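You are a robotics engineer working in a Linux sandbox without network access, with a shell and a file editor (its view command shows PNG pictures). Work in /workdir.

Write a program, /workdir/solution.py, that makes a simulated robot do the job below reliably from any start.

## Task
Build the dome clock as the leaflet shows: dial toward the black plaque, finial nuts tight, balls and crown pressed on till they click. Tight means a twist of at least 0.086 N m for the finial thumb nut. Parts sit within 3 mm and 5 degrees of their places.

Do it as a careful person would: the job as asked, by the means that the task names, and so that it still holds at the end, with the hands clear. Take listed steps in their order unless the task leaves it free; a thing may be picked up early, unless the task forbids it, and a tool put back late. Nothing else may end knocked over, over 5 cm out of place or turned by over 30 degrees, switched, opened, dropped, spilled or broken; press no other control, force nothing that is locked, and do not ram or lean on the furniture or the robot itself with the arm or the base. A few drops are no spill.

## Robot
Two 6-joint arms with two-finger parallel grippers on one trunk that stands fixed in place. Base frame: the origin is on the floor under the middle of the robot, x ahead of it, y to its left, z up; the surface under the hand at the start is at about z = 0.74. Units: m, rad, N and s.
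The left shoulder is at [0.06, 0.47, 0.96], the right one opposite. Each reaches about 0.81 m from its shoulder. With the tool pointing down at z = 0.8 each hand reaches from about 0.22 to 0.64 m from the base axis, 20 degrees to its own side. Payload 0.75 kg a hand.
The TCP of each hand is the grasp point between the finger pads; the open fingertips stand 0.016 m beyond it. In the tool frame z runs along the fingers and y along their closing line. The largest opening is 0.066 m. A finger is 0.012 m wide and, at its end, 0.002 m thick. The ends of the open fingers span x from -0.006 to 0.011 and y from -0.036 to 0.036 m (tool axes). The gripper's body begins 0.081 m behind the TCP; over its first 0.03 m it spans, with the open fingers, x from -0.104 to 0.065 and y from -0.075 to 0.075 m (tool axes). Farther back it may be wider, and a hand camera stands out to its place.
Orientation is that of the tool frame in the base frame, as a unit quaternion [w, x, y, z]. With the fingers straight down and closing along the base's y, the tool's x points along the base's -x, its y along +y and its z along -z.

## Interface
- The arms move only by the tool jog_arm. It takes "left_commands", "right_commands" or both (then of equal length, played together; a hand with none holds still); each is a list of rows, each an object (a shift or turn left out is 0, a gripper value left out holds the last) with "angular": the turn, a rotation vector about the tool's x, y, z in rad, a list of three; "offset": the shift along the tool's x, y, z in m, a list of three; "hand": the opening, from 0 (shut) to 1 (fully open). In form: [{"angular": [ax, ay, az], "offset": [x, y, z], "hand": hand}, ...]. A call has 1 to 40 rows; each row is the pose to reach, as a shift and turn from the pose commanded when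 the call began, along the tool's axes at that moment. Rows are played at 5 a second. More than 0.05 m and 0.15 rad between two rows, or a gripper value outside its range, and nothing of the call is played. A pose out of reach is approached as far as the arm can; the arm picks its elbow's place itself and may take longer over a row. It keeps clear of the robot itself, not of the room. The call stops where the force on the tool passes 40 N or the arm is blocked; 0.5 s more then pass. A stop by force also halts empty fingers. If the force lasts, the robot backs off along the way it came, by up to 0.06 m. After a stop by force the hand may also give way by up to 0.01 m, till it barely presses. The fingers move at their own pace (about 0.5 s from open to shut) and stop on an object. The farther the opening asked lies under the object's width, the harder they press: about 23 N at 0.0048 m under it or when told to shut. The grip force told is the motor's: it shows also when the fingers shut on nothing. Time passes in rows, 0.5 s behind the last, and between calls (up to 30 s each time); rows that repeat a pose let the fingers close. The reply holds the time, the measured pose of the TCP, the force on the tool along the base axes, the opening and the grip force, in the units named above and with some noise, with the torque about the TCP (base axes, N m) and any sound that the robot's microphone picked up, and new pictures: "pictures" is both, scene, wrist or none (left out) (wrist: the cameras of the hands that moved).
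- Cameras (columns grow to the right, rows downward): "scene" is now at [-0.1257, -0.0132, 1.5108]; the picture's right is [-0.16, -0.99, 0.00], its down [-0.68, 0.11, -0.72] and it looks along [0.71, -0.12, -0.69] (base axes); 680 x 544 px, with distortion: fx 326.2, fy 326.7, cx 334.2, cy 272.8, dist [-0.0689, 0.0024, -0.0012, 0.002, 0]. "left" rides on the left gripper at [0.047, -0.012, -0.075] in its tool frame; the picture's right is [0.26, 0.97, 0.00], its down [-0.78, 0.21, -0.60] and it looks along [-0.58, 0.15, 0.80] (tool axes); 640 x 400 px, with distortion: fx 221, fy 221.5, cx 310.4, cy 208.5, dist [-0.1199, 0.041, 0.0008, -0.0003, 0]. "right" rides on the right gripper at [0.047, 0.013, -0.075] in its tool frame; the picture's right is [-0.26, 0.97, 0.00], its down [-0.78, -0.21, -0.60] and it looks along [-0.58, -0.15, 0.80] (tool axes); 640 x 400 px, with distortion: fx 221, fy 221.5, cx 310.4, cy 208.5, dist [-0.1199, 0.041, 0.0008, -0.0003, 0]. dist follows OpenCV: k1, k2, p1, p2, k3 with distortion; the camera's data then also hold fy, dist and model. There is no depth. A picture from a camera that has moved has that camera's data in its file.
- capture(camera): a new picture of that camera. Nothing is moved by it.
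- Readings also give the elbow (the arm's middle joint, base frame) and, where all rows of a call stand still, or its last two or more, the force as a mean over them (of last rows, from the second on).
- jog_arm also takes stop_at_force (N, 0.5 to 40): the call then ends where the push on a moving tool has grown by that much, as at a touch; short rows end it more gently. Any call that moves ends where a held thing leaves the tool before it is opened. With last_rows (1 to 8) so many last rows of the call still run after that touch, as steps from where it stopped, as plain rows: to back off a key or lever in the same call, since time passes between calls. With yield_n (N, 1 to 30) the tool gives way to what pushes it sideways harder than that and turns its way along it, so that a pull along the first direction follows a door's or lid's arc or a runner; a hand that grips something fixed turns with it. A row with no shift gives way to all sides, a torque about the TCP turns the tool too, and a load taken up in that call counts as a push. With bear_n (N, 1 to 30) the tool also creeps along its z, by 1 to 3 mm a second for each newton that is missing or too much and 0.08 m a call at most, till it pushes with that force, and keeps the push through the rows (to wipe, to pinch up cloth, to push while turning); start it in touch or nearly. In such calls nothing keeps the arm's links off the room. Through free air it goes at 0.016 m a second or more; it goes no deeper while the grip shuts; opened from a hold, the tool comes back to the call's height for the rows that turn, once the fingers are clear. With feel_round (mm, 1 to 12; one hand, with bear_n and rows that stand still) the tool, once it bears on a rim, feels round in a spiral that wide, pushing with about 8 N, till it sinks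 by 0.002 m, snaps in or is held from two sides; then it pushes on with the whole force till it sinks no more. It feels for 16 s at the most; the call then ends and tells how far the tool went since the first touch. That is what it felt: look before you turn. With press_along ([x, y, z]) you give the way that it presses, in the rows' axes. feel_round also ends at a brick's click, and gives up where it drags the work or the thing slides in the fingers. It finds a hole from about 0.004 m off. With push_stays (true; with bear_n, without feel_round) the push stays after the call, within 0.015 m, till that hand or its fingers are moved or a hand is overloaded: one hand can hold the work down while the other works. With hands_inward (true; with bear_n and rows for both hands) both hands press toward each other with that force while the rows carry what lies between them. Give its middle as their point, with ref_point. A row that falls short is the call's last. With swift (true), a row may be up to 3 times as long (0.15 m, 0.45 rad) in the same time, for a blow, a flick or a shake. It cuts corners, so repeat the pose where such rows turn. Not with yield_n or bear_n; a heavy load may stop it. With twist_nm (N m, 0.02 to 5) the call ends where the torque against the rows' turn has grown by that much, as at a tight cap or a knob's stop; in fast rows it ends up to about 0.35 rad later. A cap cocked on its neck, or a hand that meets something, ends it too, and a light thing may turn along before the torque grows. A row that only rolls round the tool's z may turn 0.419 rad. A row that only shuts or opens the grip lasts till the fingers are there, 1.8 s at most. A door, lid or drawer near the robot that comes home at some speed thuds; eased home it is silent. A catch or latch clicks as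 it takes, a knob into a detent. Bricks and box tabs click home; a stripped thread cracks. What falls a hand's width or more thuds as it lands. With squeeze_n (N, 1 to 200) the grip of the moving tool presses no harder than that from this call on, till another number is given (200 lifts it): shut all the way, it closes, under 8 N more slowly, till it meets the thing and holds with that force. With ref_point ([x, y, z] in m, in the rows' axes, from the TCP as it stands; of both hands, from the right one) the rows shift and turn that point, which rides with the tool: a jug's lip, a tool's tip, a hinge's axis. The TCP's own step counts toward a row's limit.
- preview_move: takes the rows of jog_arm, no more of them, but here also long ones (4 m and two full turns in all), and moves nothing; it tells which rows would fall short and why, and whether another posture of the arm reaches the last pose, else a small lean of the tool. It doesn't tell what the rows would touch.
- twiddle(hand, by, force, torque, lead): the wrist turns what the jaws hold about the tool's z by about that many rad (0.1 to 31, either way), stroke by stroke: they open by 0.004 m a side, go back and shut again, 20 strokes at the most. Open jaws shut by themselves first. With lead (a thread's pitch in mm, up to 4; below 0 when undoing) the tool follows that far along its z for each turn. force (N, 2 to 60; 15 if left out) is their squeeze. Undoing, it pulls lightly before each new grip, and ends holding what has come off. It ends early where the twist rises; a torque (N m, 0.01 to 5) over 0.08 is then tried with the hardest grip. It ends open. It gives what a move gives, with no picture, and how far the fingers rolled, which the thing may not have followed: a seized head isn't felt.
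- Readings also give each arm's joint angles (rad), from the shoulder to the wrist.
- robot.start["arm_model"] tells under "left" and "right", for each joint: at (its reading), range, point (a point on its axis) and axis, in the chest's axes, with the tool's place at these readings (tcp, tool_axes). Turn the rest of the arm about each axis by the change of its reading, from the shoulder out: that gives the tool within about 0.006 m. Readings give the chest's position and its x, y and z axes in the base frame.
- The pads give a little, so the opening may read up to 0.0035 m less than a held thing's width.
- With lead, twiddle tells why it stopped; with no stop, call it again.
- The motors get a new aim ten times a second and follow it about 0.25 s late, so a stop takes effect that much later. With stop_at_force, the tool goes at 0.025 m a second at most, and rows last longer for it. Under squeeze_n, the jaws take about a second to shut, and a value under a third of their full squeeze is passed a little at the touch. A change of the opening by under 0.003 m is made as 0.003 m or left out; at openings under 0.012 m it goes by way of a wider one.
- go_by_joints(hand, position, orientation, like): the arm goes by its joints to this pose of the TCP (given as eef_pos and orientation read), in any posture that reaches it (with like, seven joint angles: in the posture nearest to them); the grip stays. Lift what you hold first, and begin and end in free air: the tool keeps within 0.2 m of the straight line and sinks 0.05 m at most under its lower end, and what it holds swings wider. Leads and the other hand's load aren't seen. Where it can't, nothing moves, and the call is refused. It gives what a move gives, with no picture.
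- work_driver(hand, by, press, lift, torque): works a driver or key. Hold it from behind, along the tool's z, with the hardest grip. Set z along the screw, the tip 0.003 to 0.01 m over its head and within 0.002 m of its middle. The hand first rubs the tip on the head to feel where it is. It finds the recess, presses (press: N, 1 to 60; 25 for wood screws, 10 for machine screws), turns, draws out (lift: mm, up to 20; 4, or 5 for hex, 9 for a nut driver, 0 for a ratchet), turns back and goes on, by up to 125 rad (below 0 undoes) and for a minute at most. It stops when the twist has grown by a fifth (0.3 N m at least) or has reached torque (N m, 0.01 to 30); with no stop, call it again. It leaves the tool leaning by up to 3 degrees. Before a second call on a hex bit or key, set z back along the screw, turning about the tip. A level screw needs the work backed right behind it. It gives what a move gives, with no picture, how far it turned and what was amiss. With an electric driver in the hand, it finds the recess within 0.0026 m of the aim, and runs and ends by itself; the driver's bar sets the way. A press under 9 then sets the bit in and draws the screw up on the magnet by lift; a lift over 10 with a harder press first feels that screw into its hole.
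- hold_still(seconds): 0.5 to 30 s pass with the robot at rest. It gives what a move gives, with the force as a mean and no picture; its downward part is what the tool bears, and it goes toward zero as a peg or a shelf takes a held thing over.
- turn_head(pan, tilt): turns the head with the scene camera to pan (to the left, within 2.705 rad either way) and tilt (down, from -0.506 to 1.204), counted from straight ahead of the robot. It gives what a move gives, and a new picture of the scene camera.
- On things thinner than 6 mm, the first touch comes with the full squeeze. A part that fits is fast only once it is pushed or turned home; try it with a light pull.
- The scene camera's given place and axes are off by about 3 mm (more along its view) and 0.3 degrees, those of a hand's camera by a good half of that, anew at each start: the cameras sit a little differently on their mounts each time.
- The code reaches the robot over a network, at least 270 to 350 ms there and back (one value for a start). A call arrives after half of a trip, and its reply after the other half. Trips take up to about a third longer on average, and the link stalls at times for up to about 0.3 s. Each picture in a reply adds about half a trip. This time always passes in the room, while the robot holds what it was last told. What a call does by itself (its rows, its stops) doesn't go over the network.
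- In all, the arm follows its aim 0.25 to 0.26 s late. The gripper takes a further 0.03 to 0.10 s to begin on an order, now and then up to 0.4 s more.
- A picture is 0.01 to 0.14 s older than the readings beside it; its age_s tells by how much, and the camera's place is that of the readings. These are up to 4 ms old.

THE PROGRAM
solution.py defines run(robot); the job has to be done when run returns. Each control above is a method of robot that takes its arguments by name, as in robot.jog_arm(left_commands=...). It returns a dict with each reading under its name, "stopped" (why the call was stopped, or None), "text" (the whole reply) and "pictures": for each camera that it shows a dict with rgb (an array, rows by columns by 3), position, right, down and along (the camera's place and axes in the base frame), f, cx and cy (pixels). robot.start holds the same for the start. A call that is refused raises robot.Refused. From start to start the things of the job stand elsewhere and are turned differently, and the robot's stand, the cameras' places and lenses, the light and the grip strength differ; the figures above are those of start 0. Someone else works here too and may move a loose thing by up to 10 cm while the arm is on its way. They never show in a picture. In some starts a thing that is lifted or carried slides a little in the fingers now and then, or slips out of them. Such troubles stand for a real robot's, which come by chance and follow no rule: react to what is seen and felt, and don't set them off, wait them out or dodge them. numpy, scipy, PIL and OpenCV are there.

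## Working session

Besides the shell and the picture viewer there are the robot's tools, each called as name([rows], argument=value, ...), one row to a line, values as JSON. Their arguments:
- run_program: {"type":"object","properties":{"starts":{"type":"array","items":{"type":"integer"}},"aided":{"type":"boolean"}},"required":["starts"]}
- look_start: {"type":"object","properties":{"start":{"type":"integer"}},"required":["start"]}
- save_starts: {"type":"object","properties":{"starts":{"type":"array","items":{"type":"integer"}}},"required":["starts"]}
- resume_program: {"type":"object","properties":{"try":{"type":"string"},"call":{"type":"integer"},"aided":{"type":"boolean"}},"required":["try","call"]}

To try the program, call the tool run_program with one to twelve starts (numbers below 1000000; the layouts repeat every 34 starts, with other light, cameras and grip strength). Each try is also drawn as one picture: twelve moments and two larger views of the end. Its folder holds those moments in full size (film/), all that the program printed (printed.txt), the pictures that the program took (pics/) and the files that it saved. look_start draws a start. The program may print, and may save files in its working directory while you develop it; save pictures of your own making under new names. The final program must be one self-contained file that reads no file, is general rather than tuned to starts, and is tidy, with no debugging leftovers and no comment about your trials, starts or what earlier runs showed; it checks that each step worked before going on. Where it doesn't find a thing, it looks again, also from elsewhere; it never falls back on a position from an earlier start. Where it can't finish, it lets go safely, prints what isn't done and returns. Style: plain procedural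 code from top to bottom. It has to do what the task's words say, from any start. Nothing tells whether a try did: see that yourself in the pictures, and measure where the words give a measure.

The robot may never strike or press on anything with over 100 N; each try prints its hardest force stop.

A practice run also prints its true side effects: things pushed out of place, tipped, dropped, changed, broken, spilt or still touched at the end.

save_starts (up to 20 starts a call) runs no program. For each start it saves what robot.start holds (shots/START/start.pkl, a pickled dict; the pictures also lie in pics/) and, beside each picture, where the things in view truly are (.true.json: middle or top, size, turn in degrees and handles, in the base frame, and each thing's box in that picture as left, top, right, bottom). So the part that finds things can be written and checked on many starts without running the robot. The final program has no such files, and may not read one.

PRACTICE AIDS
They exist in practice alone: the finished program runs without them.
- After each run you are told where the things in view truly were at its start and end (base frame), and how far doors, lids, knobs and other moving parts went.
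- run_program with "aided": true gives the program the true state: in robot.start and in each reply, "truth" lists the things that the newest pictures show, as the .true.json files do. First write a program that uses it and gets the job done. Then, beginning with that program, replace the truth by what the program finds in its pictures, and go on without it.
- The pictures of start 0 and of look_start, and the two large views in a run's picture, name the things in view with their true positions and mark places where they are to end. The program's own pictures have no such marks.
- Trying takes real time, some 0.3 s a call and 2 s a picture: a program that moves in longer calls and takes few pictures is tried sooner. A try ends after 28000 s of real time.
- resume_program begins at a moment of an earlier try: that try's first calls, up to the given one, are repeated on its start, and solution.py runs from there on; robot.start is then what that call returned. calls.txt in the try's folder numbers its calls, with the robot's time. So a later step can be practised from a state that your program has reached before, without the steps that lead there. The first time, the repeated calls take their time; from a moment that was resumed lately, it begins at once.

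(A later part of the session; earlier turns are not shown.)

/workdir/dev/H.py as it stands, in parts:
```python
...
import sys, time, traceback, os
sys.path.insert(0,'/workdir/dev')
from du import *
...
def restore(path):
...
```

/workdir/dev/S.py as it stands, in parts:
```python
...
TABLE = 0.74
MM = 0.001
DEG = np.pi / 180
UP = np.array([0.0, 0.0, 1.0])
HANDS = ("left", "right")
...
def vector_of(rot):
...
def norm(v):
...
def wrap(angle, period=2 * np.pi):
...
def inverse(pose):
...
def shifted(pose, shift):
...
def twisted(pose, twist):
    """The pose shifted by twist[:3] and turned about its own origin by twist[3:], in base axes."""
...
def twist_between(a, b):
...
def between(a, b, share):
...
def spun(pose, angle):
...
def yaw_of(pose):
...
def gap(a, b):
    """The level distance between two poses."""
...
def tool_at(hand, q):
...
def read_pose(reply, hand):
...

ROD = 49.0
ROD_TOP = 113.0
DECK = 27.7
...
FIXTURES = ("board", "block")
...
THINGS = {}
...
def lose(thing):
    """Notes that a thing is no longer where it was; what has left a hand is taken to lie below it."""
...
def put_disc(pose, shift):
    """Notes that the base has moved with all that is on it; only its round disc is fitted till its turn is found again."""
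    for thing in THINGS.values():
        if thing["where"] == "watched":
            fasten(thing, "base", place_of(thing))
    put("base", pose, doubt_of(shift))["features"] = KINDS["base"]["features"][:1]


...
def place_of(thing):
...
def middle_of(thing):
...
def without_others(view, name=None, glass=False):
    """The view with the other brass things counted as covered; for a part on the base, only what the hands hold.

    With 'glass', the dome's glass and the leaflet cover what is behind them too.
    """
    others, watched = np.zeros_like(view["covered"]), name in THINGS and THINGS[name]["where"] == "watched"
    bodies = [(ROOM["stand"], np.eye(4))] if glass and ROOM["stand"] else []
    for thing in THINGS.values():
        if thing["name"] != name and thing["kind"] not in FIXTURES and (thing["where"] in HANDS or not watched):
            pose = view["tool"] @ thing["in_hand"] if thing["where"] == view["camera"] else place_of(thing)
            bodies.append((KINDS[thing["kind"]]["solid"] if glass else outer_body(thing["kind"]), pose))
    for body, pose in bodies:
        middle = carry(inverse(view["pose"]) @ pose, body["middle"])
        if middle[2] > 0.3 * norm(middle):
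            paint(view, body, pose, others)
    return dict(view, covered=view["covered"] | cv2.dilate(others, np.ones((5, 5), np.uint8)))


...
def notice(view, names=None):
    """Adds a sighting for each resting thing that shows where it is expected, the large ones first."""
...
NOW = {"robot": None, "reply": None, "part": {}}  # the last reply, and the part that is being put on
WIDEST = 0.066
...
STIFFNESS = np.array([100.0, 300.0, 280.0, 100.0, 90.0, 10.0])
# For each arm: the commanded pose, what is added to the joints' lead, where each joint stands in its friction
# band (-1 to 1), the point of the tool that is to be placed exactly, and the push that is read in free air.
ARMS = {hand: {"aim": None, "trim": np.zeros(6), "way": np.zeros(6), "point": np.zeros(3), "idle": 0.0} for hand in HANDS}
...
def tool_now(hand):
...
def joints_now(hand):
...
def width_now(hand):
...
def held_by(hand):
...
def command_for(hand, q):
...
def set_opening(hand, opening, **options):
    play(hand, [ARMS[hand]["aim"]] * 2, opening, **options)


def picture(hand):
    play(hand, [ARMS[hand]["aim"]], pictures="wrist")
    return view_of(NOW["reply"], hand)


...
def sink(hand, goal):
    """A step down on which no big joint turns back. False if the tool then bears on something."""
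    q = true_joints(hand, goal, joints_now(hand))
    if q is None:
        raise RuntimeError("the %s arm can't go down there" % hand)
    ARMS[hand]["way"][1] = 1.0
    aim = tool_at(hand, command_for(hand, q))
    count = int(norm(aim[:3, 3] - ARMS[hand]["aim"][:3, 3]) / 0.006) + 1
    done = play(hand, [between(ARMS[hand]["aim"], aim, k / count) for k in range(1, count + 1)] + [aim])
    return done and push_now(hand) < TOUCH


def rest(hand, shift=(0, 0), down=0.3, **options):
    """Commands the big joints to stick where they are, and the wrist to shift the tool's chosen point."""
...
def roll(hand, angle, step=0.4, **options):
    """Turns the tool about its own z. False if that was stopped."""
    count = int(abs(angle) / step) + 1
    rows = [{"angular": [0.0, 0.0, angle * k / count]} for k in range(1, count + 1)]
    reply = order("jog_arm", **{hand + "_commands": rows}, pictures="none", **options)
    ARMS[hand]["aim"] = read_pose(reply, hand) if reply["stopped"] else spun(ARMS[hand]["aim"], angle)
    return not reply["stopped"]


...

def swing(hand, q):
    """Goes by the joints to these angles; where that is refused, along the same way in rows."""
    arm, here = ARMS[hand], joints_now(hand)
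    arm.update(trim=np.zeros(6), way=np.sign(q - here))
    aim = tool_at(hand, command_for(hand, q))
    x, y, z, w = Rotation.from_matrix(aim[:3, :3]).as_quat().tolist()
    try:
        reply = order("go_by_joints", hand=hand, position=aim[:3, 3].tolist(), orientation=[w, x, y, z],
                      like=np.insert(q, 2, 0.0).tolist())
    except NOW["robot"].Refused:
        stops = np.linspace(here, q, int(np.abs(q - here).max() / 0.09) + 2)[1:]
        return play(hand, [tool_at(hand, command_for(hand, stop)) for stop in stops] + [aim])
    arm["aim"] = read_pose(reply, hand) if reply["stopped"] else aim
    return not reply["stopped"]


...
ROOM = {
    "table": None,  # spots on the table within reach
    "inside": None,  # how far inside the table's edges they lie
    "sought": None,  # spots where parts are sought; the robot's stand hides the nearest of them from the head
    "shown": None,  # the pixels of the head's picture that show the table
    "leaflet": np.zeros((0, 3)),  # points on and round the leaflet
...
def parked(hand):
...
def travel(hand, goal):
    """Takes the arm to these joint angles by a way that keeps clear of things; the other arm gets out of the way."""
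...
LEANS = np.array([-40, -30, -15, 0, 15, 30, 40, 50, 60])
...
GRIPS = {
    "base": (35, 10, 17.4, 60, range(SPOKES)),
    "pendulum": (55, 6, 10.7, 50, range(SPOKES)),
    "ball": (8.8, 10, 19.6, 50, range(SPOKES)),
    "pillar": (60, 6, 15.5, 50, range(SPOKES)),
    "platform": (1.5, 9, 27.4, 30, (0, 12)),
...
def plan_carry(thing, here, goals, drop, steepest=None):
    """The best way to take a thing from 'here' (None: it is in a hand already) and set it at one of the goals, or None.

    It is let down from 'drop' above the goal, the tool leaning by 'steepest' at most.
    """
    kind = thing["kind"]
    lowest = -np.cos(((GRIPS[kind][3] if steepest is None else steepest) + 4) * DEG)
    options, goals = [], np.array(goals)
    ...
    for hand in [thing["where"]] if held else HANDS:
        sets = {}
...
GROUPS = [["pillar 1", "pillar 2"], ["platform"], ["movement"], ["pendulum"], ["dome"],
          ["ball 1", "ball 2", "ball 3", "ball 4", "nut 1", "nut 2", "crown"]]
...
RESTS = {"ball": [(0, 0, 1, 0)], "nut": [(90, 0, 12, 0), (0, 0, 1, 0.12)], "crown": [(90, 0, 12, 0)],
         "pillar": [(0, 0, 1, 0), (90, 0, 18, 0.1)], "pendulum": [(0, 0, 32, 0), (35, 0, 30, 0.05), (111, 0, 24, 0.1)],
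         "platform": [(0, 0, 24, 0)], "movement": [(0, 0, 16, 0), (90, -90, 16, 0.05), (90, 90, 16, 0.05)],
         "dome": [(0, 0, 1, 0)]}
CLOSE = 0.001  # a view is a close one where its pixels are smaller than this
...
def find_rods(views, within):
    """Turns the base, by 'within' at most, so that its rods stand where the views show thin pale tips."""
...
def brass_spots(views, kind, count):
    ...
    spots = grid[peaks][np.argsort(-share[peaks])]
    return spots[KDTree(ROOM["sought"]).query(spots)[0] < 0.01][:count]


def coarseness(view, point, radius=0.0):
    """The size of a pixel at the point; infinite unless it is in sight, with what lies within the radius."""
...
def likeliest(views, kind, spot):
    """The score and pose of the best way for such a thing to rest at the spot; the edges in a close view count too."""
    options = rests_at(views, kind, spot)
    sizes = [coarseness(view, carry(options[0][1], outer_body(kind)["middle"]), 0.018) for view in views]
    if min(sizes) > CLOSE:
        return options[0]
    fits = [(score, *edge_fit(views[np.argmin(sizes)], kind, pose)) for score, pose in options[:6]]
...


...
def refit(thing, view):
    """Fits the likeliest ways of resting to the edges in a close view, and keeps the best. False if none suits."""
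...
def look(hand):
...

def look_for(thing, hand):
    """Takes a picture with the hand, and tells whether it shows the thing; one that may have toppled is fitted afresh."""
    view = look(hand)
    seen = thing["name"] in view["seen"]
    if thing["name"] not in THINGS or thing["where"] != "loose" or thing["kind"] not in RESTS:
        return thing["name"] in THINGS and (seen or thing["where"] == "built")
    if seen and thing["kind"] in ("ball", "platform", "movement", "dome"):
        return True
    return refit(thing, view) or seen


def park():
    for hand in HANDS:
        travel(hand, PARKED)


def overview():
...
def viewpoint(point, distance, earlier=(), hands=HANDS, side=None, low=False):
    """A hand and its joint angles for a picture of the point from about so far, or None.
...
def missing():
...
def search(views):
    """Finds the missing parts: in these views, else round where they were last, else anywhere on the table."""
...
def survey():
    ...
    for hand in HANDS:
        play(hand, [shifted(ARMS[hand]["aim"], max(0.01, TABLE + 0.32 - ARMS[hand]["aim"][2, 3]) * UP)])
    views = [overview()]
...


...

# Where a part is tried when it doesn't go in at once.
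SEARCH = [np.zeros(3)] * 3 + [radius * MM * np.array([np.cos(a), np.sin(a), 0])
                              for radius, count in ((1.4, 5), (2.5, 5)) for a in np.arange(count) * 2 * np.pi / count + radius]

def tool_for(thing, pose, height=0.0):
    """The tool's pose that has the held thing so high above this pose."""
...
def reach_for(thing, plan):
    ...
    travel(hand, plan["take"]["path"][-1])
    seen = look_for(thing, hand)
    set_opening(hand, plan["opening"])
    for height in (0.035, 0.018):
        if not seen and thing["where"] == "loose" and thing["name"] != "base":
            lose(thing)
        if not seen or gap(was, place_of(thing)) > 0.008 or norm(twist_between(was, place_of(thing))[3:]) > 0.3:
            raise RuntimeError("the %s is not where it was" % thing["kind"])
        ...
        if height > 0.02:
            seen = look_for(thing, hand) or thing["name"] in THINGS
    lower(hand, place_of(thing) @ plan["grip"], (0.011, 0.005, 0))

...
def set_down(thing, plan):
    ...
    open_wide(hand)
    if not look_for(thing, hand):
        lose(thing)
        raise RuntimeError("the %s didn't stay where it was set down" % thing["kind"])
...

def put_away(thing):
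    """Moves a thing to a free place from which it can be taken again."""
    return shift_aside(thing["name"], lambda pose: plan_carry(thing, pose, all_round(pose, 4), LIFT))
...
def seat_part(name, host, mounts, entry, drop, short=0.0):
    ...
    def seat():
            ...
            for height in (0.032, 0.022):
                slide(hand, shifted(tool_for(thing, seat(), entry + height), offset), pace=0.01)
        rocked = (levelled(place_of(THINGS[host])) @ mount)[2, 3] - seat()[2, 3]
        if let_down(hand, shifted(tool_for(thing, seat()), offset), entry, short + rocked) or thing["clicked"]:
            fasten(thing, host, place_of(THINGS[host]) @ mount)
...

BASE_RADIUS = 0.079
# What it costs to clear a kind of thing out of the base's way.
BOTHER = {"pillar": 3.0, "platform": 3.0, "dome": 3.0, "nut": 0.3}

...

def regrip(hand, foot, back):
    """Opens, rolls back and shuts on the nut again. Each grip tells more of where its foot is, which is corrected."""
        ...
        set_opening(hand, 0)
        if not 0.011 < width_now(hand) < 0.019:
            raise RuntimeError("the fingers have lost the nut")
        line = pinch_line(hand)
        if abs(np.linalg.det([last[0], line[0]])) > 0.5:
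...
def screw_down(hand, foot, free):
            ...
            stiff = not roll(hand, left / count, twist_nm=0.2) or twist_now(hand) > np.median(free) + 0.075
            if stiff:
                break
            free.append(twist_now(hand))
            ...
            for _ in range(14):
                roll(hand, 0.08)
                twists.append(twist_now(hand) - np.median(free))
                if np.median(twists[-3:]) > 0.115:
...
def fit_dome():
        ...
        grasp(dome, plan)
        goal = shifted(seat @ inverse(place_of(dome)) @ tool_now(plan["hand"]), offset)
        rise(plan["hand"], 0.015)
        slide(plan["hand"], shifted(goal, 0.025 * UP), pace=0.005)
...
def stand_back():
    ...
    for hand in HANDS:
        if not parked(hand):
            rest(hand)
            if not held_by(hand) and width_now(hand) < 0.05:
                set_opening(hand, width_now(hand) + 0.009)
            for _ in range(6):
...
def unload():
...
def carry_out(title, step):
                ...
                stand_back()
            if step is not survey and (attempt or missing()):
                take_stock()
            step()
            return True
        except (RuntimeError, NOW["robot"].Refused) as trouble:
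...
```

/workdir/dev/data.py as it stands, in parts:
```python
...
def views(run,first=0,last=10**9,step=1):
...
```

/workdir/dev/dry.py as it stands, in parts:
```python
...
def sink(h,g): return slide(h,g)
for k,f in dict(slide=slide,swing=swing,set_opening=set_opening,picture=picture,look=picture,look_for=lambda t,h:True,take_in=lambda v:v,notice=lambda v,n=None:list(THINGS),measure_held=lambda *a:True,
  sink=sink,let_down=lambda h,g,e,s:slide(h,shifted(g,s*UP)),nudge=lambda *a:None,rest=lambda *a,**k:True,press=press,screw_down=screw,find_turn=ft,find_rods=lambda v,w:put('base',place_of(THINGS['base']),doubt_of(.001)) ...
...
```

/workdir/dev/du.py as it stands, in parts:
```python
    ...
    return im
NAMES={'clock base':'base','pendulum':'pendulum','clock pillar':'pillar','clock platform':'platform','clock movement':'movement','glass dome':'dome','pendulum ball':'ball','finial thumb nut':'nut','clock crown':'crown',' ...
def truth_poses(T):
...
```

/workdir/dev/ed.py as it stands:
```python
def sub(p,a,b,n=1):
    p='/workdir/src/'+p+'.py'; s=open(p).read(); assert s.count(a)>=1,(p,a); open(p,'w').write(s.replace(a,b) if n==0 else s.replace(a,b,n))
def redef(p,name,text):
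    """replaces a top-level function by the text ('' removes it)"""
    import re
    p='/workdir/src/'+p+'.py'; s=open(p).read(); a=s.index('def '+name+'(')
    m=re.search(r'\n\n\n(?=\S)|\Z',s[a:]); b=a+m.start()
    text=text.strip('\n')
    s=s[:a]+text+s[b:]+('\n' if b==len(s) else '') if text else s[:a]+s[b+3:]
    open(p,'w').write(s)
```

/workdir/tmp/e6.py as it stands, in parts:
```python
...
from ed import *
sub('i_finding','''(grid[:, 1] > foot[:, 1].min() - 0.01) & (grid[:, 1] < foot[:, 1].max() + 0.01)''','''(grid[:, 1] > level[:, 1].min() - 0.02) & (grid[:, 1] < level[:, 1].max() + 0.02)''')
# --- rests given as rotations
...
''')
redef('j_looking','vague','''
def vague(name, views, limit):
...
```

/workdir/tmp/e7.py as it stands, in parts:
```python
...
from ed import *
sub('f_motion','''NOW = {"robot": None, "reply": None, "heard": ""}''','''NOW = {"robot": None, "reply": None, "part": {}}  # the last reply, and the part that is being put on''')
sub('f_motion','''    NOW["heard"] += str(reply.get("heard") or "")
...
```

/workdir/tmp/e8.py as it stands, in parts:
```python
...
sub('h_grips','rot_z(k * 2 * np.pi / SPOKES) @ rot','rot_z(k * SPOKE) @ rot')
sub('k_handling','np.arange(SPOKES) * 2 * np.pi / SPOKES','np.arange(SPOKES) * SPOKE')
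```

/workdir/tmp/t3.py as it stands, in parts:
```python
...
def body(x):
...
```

View /workdir/tmp/v.png

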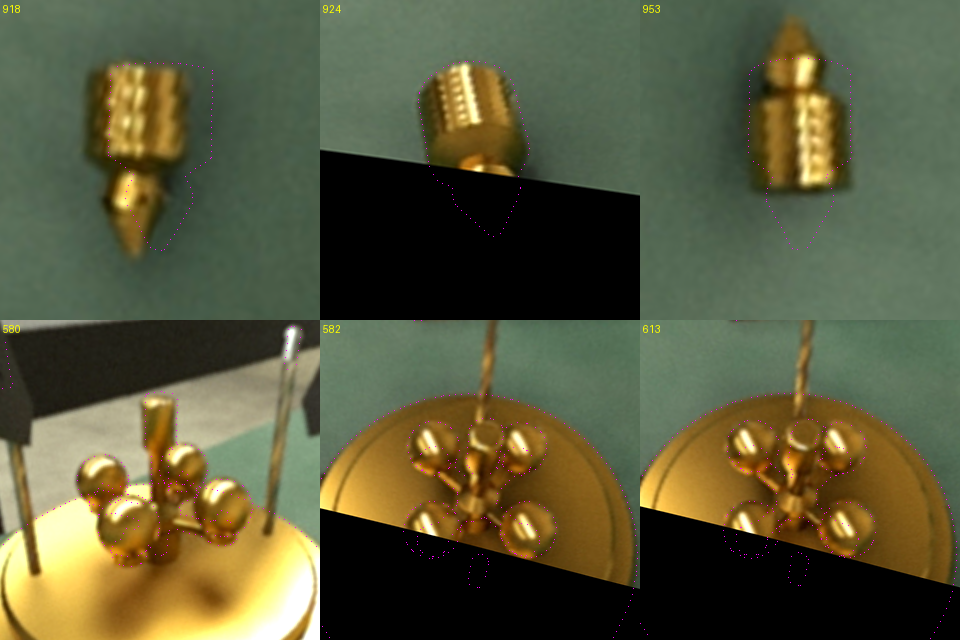

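```bash
cd /workdir; grep -n '"aim"\|order(' src/*.py; cat > tmp/e11.py <<'E'
import sys; sys.path.insert(0,'/workdir/dev')
from ed import *
redef('f_motion','order','''
def order(control, moving=None, **arguments):
    """Calls a control of the robot, and watches for clicks and for what slips from the fingers."""
    reply = NOW["reply"] = getattr(NOW["robot"], control)(**arguments)
    if moving and (reply["stopped"] or "commanded pose is now" in reply["text"] or "robot's body" in reply["text"]):
        ARMS[moving]["aim"] = None
    if any(sound in str(reply.get("heard")) for sound in ("snap", "click")):
        NOW["part"]["clicked"] = True
    for thing in filter(None, map(held_by, HANDS)):
        if abs(width_now(thing["where"]) - thing["width"]) > 0.0045:
            ARMS[thing["where"]]["aim"] = None
            lose(thing)
            raise RuntimeError("the %s slipped from the fingers" % thing["kind"])
    return reply
''')
redef('f_motion','play','''
def go(hand, q):
    """Commands these joint angles outright. False if that is refused or stopped."""
    arm, aim = ARMS[hand], tool_at(hand, command_for(hand, q))
    x, y, z, w = Rotation.from_matrix(aim[:3, :3]).as_quat().tolist()
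    before, arm["aim"] = arm["aim"], aim
    try:
        order("go_by_joints", hand, hand=hand, position=aim[:3, 3].tolist(), orientation=[w, x, y, z],
              like=np.insert(q, 2, 0.0).tolist())
    except NOW["robot"].Refused:
        arm["aim"] = before
    return arm["aim"] is aim


def aim_of(hand):
    """The commanded pose; a stop leaves it in doubt, so then the arm is first commanded to where it is."""
    if ARMS[hand]["aim"] is None:
        ARMS[hand]["way"] = np.zeros(6)
        if not go(hand, joints_now(hand)):
            ARMS[hand]["aim"] = read_pose(NOW["reply"], hand)
    return ARMS[hand]["aim"]


def play(hand, aims, opening=None, **options):
    """Sends poses to command as rows, with more between them where they lie far apart. False if that was stopped."""
    arm, rows = ARMS[hand], []
    for aim in aims:
        last = rows[-1] if rows else aim_of(hand)
        twist = twist_between(last, aim)
        count = int(max(norm(twist[:3]) / 0.045, norm(twist[3:]) / 0.14)) + 1
        rows += [between(last, aim, k / count) for k in range(1, count + 1)]
    while rows and arm["aim"] is not None:
        steps = [inverse(arm["aim"]) @ row for row in rows[:40]]
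        count = next((k for k, step in enumerate(steps) if norm(vector_of(step[:3, :3])) > 2.5), len(steps))
        commands = [{"offset": step[:3, 3].tolist(), "angular": vector_of(step[:3, :3]).tolist()} for step in steps[:count]]
        if opening is not None:
            commands[0]["hand"] = float(np.clip(opening / WIDEST, 0, 1))
        more = options if count == len(rows) else dict(options, pictures="none")
        arm["aim"], rows = rows[count - 1], rows[count:]
        if "robot's body" in order("jog_arm", hand, **{hand + "_commands": commands, "pictures": "none", **more})["text"]:
            ROOM["barred"].append((hand, tool_now(hand)))
            raise RuntimeError("the robot's body is in the way of the %s arm" % hand)
    return arm["aim"] is not None
''')
sub('f_motion','play(hand, [ARMS[hand]["aim"]] * 2','play(hand, [aim_of(hand)] * 2')
sub('f_motion','play(hand, [ARMS[hand]["aim"]], pic','play(hand, [aim_of(hand)], pic')
sub('f_motion','''    ARMS[hand]["way"][1] = 1.0
    aim = tool_at(hand, command_for(hand, q))
    count = int(norm(aim[:3, 3] - ARMS[hand]["aim"][:3, 3]) / 0.006) + 1
    done = play(hand, [between(ARMS[hand]["aim"], aim, k / count) for k in range(1, count + 1)] + [aim])
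''','''    start = aim_of(hand)
    ARMS[hand]["way"][1] = 1.0
    aim = tool_at(hand, command_for(hand, q))
    count = int(norm(aim[:3, 3] - start[:3, 3]) / 0.006) + 1
    done = play(hand, [between(start, aim, k / count) for k in range(1, count + 1)] + [aim])
''')
sub('f_motion','''    reply = order("jog_arm", **{hand + "_commands": rows}, pictures="none", **options)
    ARMS[hand]["aim"] = read_pose(reply, hand) if reply["stopped"] else spun(ARMS[hand]["aim"], angle)
    return not reply["stopped"]
''','''    ARMS[hand]["aim"] = spun(aim_of(hand), angle)
    return not order("jog_arm", hand, **{hand + "_commands": rows}, pictures="none", **options)["stopped"]
''')
redef('f_motion','swing','''
def swing(hand, q):
    """Goes by the joints to these angles, in slow rows where that is refused or the heavy dome is carried."""
    aim_of(hand)
    arm, here = ARMS[hand], joints_now(hand)
    arm.update(trim=np.zeros(6), way=np.sign(q - here))
    heavy = bool(held_by(hand)) and held_by(hand)["kind"] == "dome"
    if not heavy and go(hand, q):
        return True
    paces = [0.04, 0.02, 0.04, 0.07, 0.04, 0.07] if heavy else 0.09
    stops = np.linspace(here, q, int(np.abs((q - here) / paces).max()) + 2)[1:]
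    return arm["aim"] is not None and play(hand, [tool_at(hand, command_for(hand, stop)) for stop in [*stops, q]])
''')
sub('f_motion','''# For each arm: the commanded pose, what''','''# For each arm: the commanded pose if it is known, what''')
sub('j_looking','''        play(hand, [shifted(ARMS[hand]["aim"], max(0.01, TABLE + 0.32 - ARMS[hand]["aim"][2, 3]) * UP)])''','''        play(hand, [shifted(aim_of(hand), max(0.01, TABLE + 0.32 - aim_of(hand)[2, 3]) * UP)])''')
# dome in a hand
sub('m_run','''            if step is not survey and (attempt or missing()):
''','''            if step is not survey and (attempt or missing()):
                if "dome" in THINGS and THINGS["dome"]["where"] in HANDS:
                    unload()
''')
# rods with pillars
sub('e_world','''    for thing in THINGS.values():
        if thing["name"] != name and thing["kind"] not in FIXTURES and (thing["where"] in HANDS or not watched):''','''    for thing in THINGS.values():
        if name == "base" and thing["kind"] == "pillar" and thing["where"] == "built":
            continue  # the rods' tips show in front of the pillars
        if thing["name"] != name and thing["kind"] not in FIXTURES and (thing["where"] in HANDS or not watched):''')
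sub('e_world','''        if middle[2] > 0.3 * norm(middle):
            paint''','''        if middle[2] > max(0.4 * norm(middle) - body["radius"], 0.0):
            paint''')
sub('i_finding','''    return spots[KDTree(ROOM["sought"]).query(spots)[0] < 0.01][:count]''','''    beside = np.linalg.norm(spots - place_of(THINGS["base"])[:2, 3], axis=1) > BASE_RADIUS
    return spots[beside & (KDTree(ROOM["sought"]).query(spots)[0] < 0.01)][:count]''')
sub('l_steps','BASE_RADIUS = 0.079\n','')
sub('c_parts','ROD = 49.0\n','BASE_RADIUS = 0.079\nROD = 49.0\n')
sub('i_finding','''    if min(sizes) > CLOSE:
        return options[0]''','''    if min(sizes) > CLOSE or kind not in map(kind_named, GROUPS[-1]):
        return options[0]''')
sub('i_finding','''to rest at the spot; the edges in a close view count too."""''','''to rest at the spot; a small one's edges count too."""''')
# seating
sub('k_handling','''SEARCH = [np.zeros(3)] * 3 + [radius * MM * np.array([np.cos(a), np.sin(a), 0])
                              for radius, count in ((1.4, 5), (2.5, 5)) for a in np.arange(count) * 2 * np.pi / count + radius]''',
'''SEARCH = [np.r_[0, 0, 0, 0, 0, turn * DEG] for turn in (0, 0, 1.7, -1.7)] + [
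    radius * MM * np.r_[np.cos(a), np.sin(a), 0, 0, 0, 0] for radius in (1.4, 2.5) for a in np.arange(5) * 0.4 * np.pi + radius]''')
sub('k_handling','# Where a part is tried when','# The shifts and turns with which a part is tried when')
sub('k_handling','''shifted(tool_for(thing, seat(), entry + height), offset)''','''tool_for(thing, twisted(seat(), offset), entry + height)''',0)
sub('k_handling','''shifted(tool_for(thing, seat()), offset)''','''tool_for(thing, twisted(seat(), offset))''')
sub('k_handling','''    put_away(thing)
    raise RuntimeError("the %s doesn't go on"''','''    thing["failures"] = thing.get("failures", 0) + 1
    if thing["failures"] % 2 == 0:
        put_away(thing)  # to take it afresh
    raise RuntimeError("the %s doesn't go on"''')
sub('l_steps','''@ tool_now(plan["hand"]), offset)
        rise''','''@ tool_now(plan["hand"]), offset[:3])
        rise''')
sub('h_grips','''    lowest = -np.cos(((GRIPS[kind][3] if steepest is None else steepest) + 4) * DEG)''','''    if steepest is None:
        steepest = LEANS.max() if here is None else GRIPS[kind][3]
    lowest = -np.cos((steepest + 4) * DEG)''')
redef('j_looking','look_for','''
def look_for(thing, hand):
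    """Takes a picture with the hand, and tells whether it shows the thing, or None if it shows too little of its place.

    A thing that may have toppled is fitted afresh.
    """
    view = look(hand)
    if thing["name"] not in THINGS or thing["where"] != "loose":
        return thing["name"] in THINGS
    seen = thing["name"] in view["seen"]
    if coarseness(view, middle_of(thing), 0.018) == np.inf:
        return seen or None
    if thing["kind"] not in RESTS or seen and thing["kind"] in ("ball", "platform", "movement", "dome"):
        return seen
    return refit(thing, view) or seen
''')
sub('k_handling','''        if not seen and thing["where"] == "loose" and thing["name"] != "base":
            lose(thing)
        if not seen or gap(''','''        if seen is False and thing["where"] == "loose" and thing["name"] != "base":
            lose(thing)
        if seen is False or gap(''')
sub('k_handling','''            seen = look_for(thing, hand) or thing["name"] in THINGS
''','''            seen = bool(look_for(thing, hand) or seen and thing["name"] in THINGS)
''')
sub('k_handling','''    if not look_for(thing, hand):
        lose(thing)''','''    seen = look_for(thing, hand)
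    if seen is None:
        travel(*viewpoint(middle_of(thing), 0.09, hands=[hand]) or (hand, joints_now(hand)))
        seen = look_for(thing, hand)
    if not seen:
        lose(thing)''')
# nut
sub('l_steps','''        if stiff:
            regrip''','''        if stiff and width_now(hand) > 0.011:
            regrip''')
sub('l_steps','''                roll(hand, 0.08)
''','''                if not roll(hand, 0.08):
                    break
''')
E
python tmp/e11.py; grep -n '"aim"' src/*.py dev/H.py dev/dry.py
```

```text
src/f_motion.py:12:ARMS = {hand: {"aim": None, "trim": np.zeros(6), "way": np.zeros(6), "point": np.zeros(3), "idle": 0.0} for hand in HANDS}
src/f_motion.py:15:def order(control, **arguments):
src/f_motion.py:21:            ARMS[thing["where"]]["aim"] = read_pose(reply, thing["where"])
src/f_motion.py:67:        last = rows[-1] if rows else arm["aim"]
src/f_motion.py:72:        steps = [inverse(arm["aim"]) @ row for row in rows[:40]]
src/f_motion.py:78:        reply = order("jog_arm", **{hand + "_commands": commands, "pictures": "none", **more})
src/f_motion.py:79:        arm["aim"], rows = rows[count - 1], rows[count:]
src/f_motion.py:81:            arm["aim"] = read_pose(reply, hand)
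src/f_motion.py:84:            arm["aim"] = read_pose(reply, hand)
src/f_motion.py:91:    play(hand, [ARMS[hand]["aim"]] * 2, opening, **options)
src/f_motion.py:95:    play(hand, [ARMS[hand]["aim"]], pictures="wrist")
src/f_motion.py:159:    count = int(norm(aim[:3, 3] - ARMS[hand]["aim"][:3, 3]) / 0.006) + 1
src/f_motion.py:160:    done = play(hand, [between(ARMS[hand]["aim"], aim, k / count) for k in range(1, count + 1)] + [aim])
src/f_motion.py:176:    reply = order("jog_arm", **{hand + "_commands": rows}, pictures="none", **options)
src/f_motion.py:177:    ARMS[hand]["aim"] = read_pose(reply, hand) if reply["stopped"] else spun(ARMS[hand]["aim"], angle)
src/f_motion.py:200:        reply = order("go_by_joints", hand=hand, position=aim[:3, 3].tolist(), orientation=[w, x, y, z],
src/f_motion.py:205:    arm["aim"] = read_pose(reply, hand) if reply["stopped"] else aim
src/j_looking.py:42:    return view_of(order("turn_head", pan=0.0, tilt=0.85), "scene")
src/j_looking.py:195:        play(hand, [shifted(ARMS[hand]["aim"], max(0.01, TABLE + 0.32 - ARMS[hand]["aim"][2, 3]) * UP)])
src/m_run.py:55:        ARMS[hand]["aim"] = read_pose(robot.start, hand)
src/f_motion.py:12:ARMS = {hand: {"aim": None, "trim": np.zeros(6), "way": np.zeros(6), "point": np.zeros(3), "idle": 0.0} for hand in HANDS}
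src/f_motion.py:19:        ARMS[moving]["aim"] = None
src/f_motion.py:24:            ARMS[thing["where"]]["aim"] = None
src/f_motion.py:70:    before, arm["aim"] = arm["aim"], aim
src/f_motion.py:75:        arm["aim"] = before
src/f_motion.py:76:    return arm["aim"] is aim
src/f_motion.py:81:    if ARMS[hand]["aim"] is None:
src/f_motion.py:84:            ARMS[hand]["aim"] = read_pose(NOW["reply"], hand)
src/f_motion.py:85:    return ARMS[hand]["aim"]
src/f_motion.py:96:    while rows and arm["aim"] is not None:
src/f_motion.py:97:        steps = [inverse(arm["aim"]) @ row for row in rows[:40]]
src/f_motion.py:103:        arm["aim"], rows = rows[count - 1], rows[count:]
src/f_motion.py:107:    return arm["aim"] is not None
src/f_motion.py:197:    ARMS[hand]["aim"] = spun(aim_of(hand), angle)
src/f_motion.py:223:    return arm["aim"] is not None and play(hand, [tool_at(hand, command_for(hand, stop)) for stop in [*stops, q]])
src/m_run.py:57:        ARMS[hand]["aim"] = read_pose(robot.start, hand)
```

```bash
cd /workdir; cat > tmp/e12.py <<'E'
import sys; sys.path.insert(0,'/workdir/dev')
from ed import *
sub('f_motion','''    if ARMS[hand]["aim"] is None:
        ARMS[hand]["way"] = np.zeros(6)
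        if not go(hand, joints_now(hand)):
            ARMS[hand]["aim"] = read_pose(NOW["reply"], hand)
''','''    if ARMS[hand]["aim"] is None and not go(hand, joints_now(hand)):
        ARMS[hand]["aim"] = read_pose(NOW["reply"], hand)
''')
sub('m_run','''        if not parked(hand):
            rest(hand)
''','''        if not parked(hand):
            ARMS[hand].update(aim=None, trim=np.zeros(6))
            rest(hand)
''')
sub('k_handling','''    if seen is None:
        travel(*viewpoint(middle_of(thing), 0.09, hands=[hand]) or (hand, joints_now(hand)))
        seen = look_for(thing, hand)
''','''    place = seen is None and viewpoint(middle_of(thing), 0.09, hands=[hand])
    if place:
        travel(*place)
        seen = look_for(thing, hand)
''')
sub('l_steps','''        if stiff and width_now(hand) > 0.011:
''','''        check_nut_held(hand)
        if stiff:
''')
sub('l_steps','''                if not roll(hand, 0.08):
                    break
''','''                roll(hand, 0.08)
                check_nut_held(hand)
''')
sub('l_steps','''        if not 0.011 < width_now(hand) < 0.019:
            raise RuntimeError("the fingers have lost the nut")
''','''        check_nut_held(hand)
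''')
sub('l_steps','''def regrip(''','''def check_nut_held(hand):
    if not 0.011 < width_now(hand) < 0.019:
        raise RuntimeError("the fingers have lost the nut")


def regrip(''')
E
python tmp/e12.py; cat > tmp/q.py <<'E'
import glob,collections
D=collections.defaultdict(list)
for f in sorted(glob.glob('/workdir/runs/03[78]*/log.txt')):
    cur=None;st=0
    for l in open(f,errors='ignore'):
        if l.startswith('> seat_part'): cur=l.split()[2]; st=0; pre=''
        if cur and l.startswith('> preview'): st=1
        if st==1 and l.startswith('< notice'): pre='P' if ' base' in l else 'p'; st=0
        if cur and l.startswith('> set_down'): st=5
        if cur and l.startswith('> bring') : st=2 if st!=5 else 0; s=''
        if st==2 and l.startswith('< notice'): s+='B' if ' base' in l else '-'
        if st==2 and l.startswith('> let_down'): D[cur].append(pre+s); cur=None; st=0
for k,v in D.items(): print(k,dict(collections.Counter(v)))
E
python tmp/q.py
cat > tmp/q2.py <<'E'
import sys; sys.path.insert(0,'/workdir/dev')
from data import *
import re
for f in sorted(glob.glob('/workdir/runs/03[78]*/log.txt'))[int(sys.argv[1])::2]:
    t=open(f,errors='ignore').read()
    m=re.search(r'CHECKPOINT 5 (\d+).*?< find_rods',t,re.S)
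    if not m: continue
    a=int(m.group(1)); b=int(re.findall(r'\n *(\d+) +[\d.]+/',m.group(0))[-1]); run=f.split('/')[-2]
    V=[v for v in views(run,a+1,b)]; restore(f.replace('log.txt','ck_5.pkl'))
    T=[x for v in V for x in (v['truth'] or []) if x['name']=='clock base'][0]; y0=yaw_of(place_of(THINGS['base']))/DEG
    put_disc(place_of(THINGS['base']),.006)
    for v in V: notice(v,['base'])
    find_rods(V,15*DEG); old=re.search(r'< find_rods.*?y(-?[\d.]+)t',t[m.start():]).group(1)
    print(run,'true',T['yaw'],'before %.1f old %.1f new %.1f'%tuple(wrap(x-T['yaw'],180) for x in (y0,float(old),yaw_of(place_of(THINGS['base']))/DEG)),'sd %.2f'%(np.sqrt(THINGS['base']['stay']['doubt'][5,5])/DEG),flush=True)
E
cd dev; python -c "import du,H"; cd ..; python tmp/q2.py 0 > tmp/d1.txt 2>&1 & python tmp/q2.py 1; wait; cat tmp/d1.txt
```

```text
pendulum {'PBBB': 20, 'pBBB': 1}
ball {'PBBB': 58, 'p-BB': 4, 'p--B': 6, 'pBBB': 11, 'BBB': 3, 'p---': 2, 'pB--': 1, 'pBB-': 1}
pillar {'PBB': 38}
platform {'PBB': 19}
nut {'PBB': 25, 'PB-': 6, 'P--': 3, 'p--': 1}
movement {'PBBB': 17}
crown {'PBB': 16, 'p--': 1}
dome {'p---': 14, 'p-BB': 1}
037_start280 true -38.0 before 0.1 old -0.2 new -0.1 sd 0.16
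037_start282 true -120.0 before -0.8 old -0.9 new -1.0 sd 0.18
037_start285 true 69.0 before 0.4 old 0.5 new -0.4 sd 0.20
037_start287 true -92.0 before 0.3 old 0.4 new 0.1 sd 0.17
037_start289 true 81.0 before -0.1 old -0.5 new -0.4 sd 0.22
037_start291 true 30.0 before -0.2 old -0.6 new 0.1 sd 0.20
038_start314 true -56.0 before -0.3 old 2.1 new 0.1 sd 0.20
038_start322 true 85.0 before -0.4 old -0.2 new -0.5 sd 0.20
038_start330 true -79.0 before -0.1 old 0.1 new 0.0 sd 0.14
038_start332 true -74.0 before 0.4 old 2.4 new 0.2 sd 0.19
038_start334 true -119.0 before -0.1 old -1.0 new -0.9 sd 0.17
037_start279 true -164.0 before -0.0 old -0.1 new -0.6 sd 0.19
037_start286 true -98.0 before 0.4 old 1.3 new 1.9 sd 0.17
038_start310 true 137.0 before -0.1 old 0.7 new -0.6 sd 0.21
038_start315 true 134.0 before 1.0 old 2.4 new 0.3 sd 0.25
038_start327 true 117.0 before -0.2 old -0.8 new -0.4 sd 0.20
038_start329 true 135.0 before -0.2 old 0.1 new -0.2 sd 0.21
038_start331 true -142.0 before -0.7 old -0.6 new -0.7 sd 0.18
038_start333 true -86.0 before -0.7 old -1.6 new -1.3 sd 0.18
```

```bash
cd /workdir; ls; wc -l src/*.py; cat solution.py; ls runs | tail -15
```

```text
dev
pics
runs
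shots
solution.py
src
start0
tmp
   188 src/a_geometry.py
    85 src/b_arm.py
    94 src/c_parts.py
   247 src/d_vision.py
   251 src/e_world.py
   221 src/f_motion.py
   166 src/g_planning.py
   195 src/h_grips.py
   306 src/i_finding.py
   318 src/j_looking.py
   307 src/k_handling.py
   461 src/l_steps.py
    64 src/m_run.py
  2903 total
import sys; sys.path.insert(0,'/workdir/dev')
from H import *
@guarded
def run(robot):
    job(attempts=5)
037_start289
037_start290
037_start291
038_start310
038_start314
038_start315
038_start322
038_start327
038_start328
038_start329
038_start330
038_start331
038_start332
038_start333
038_start334
```

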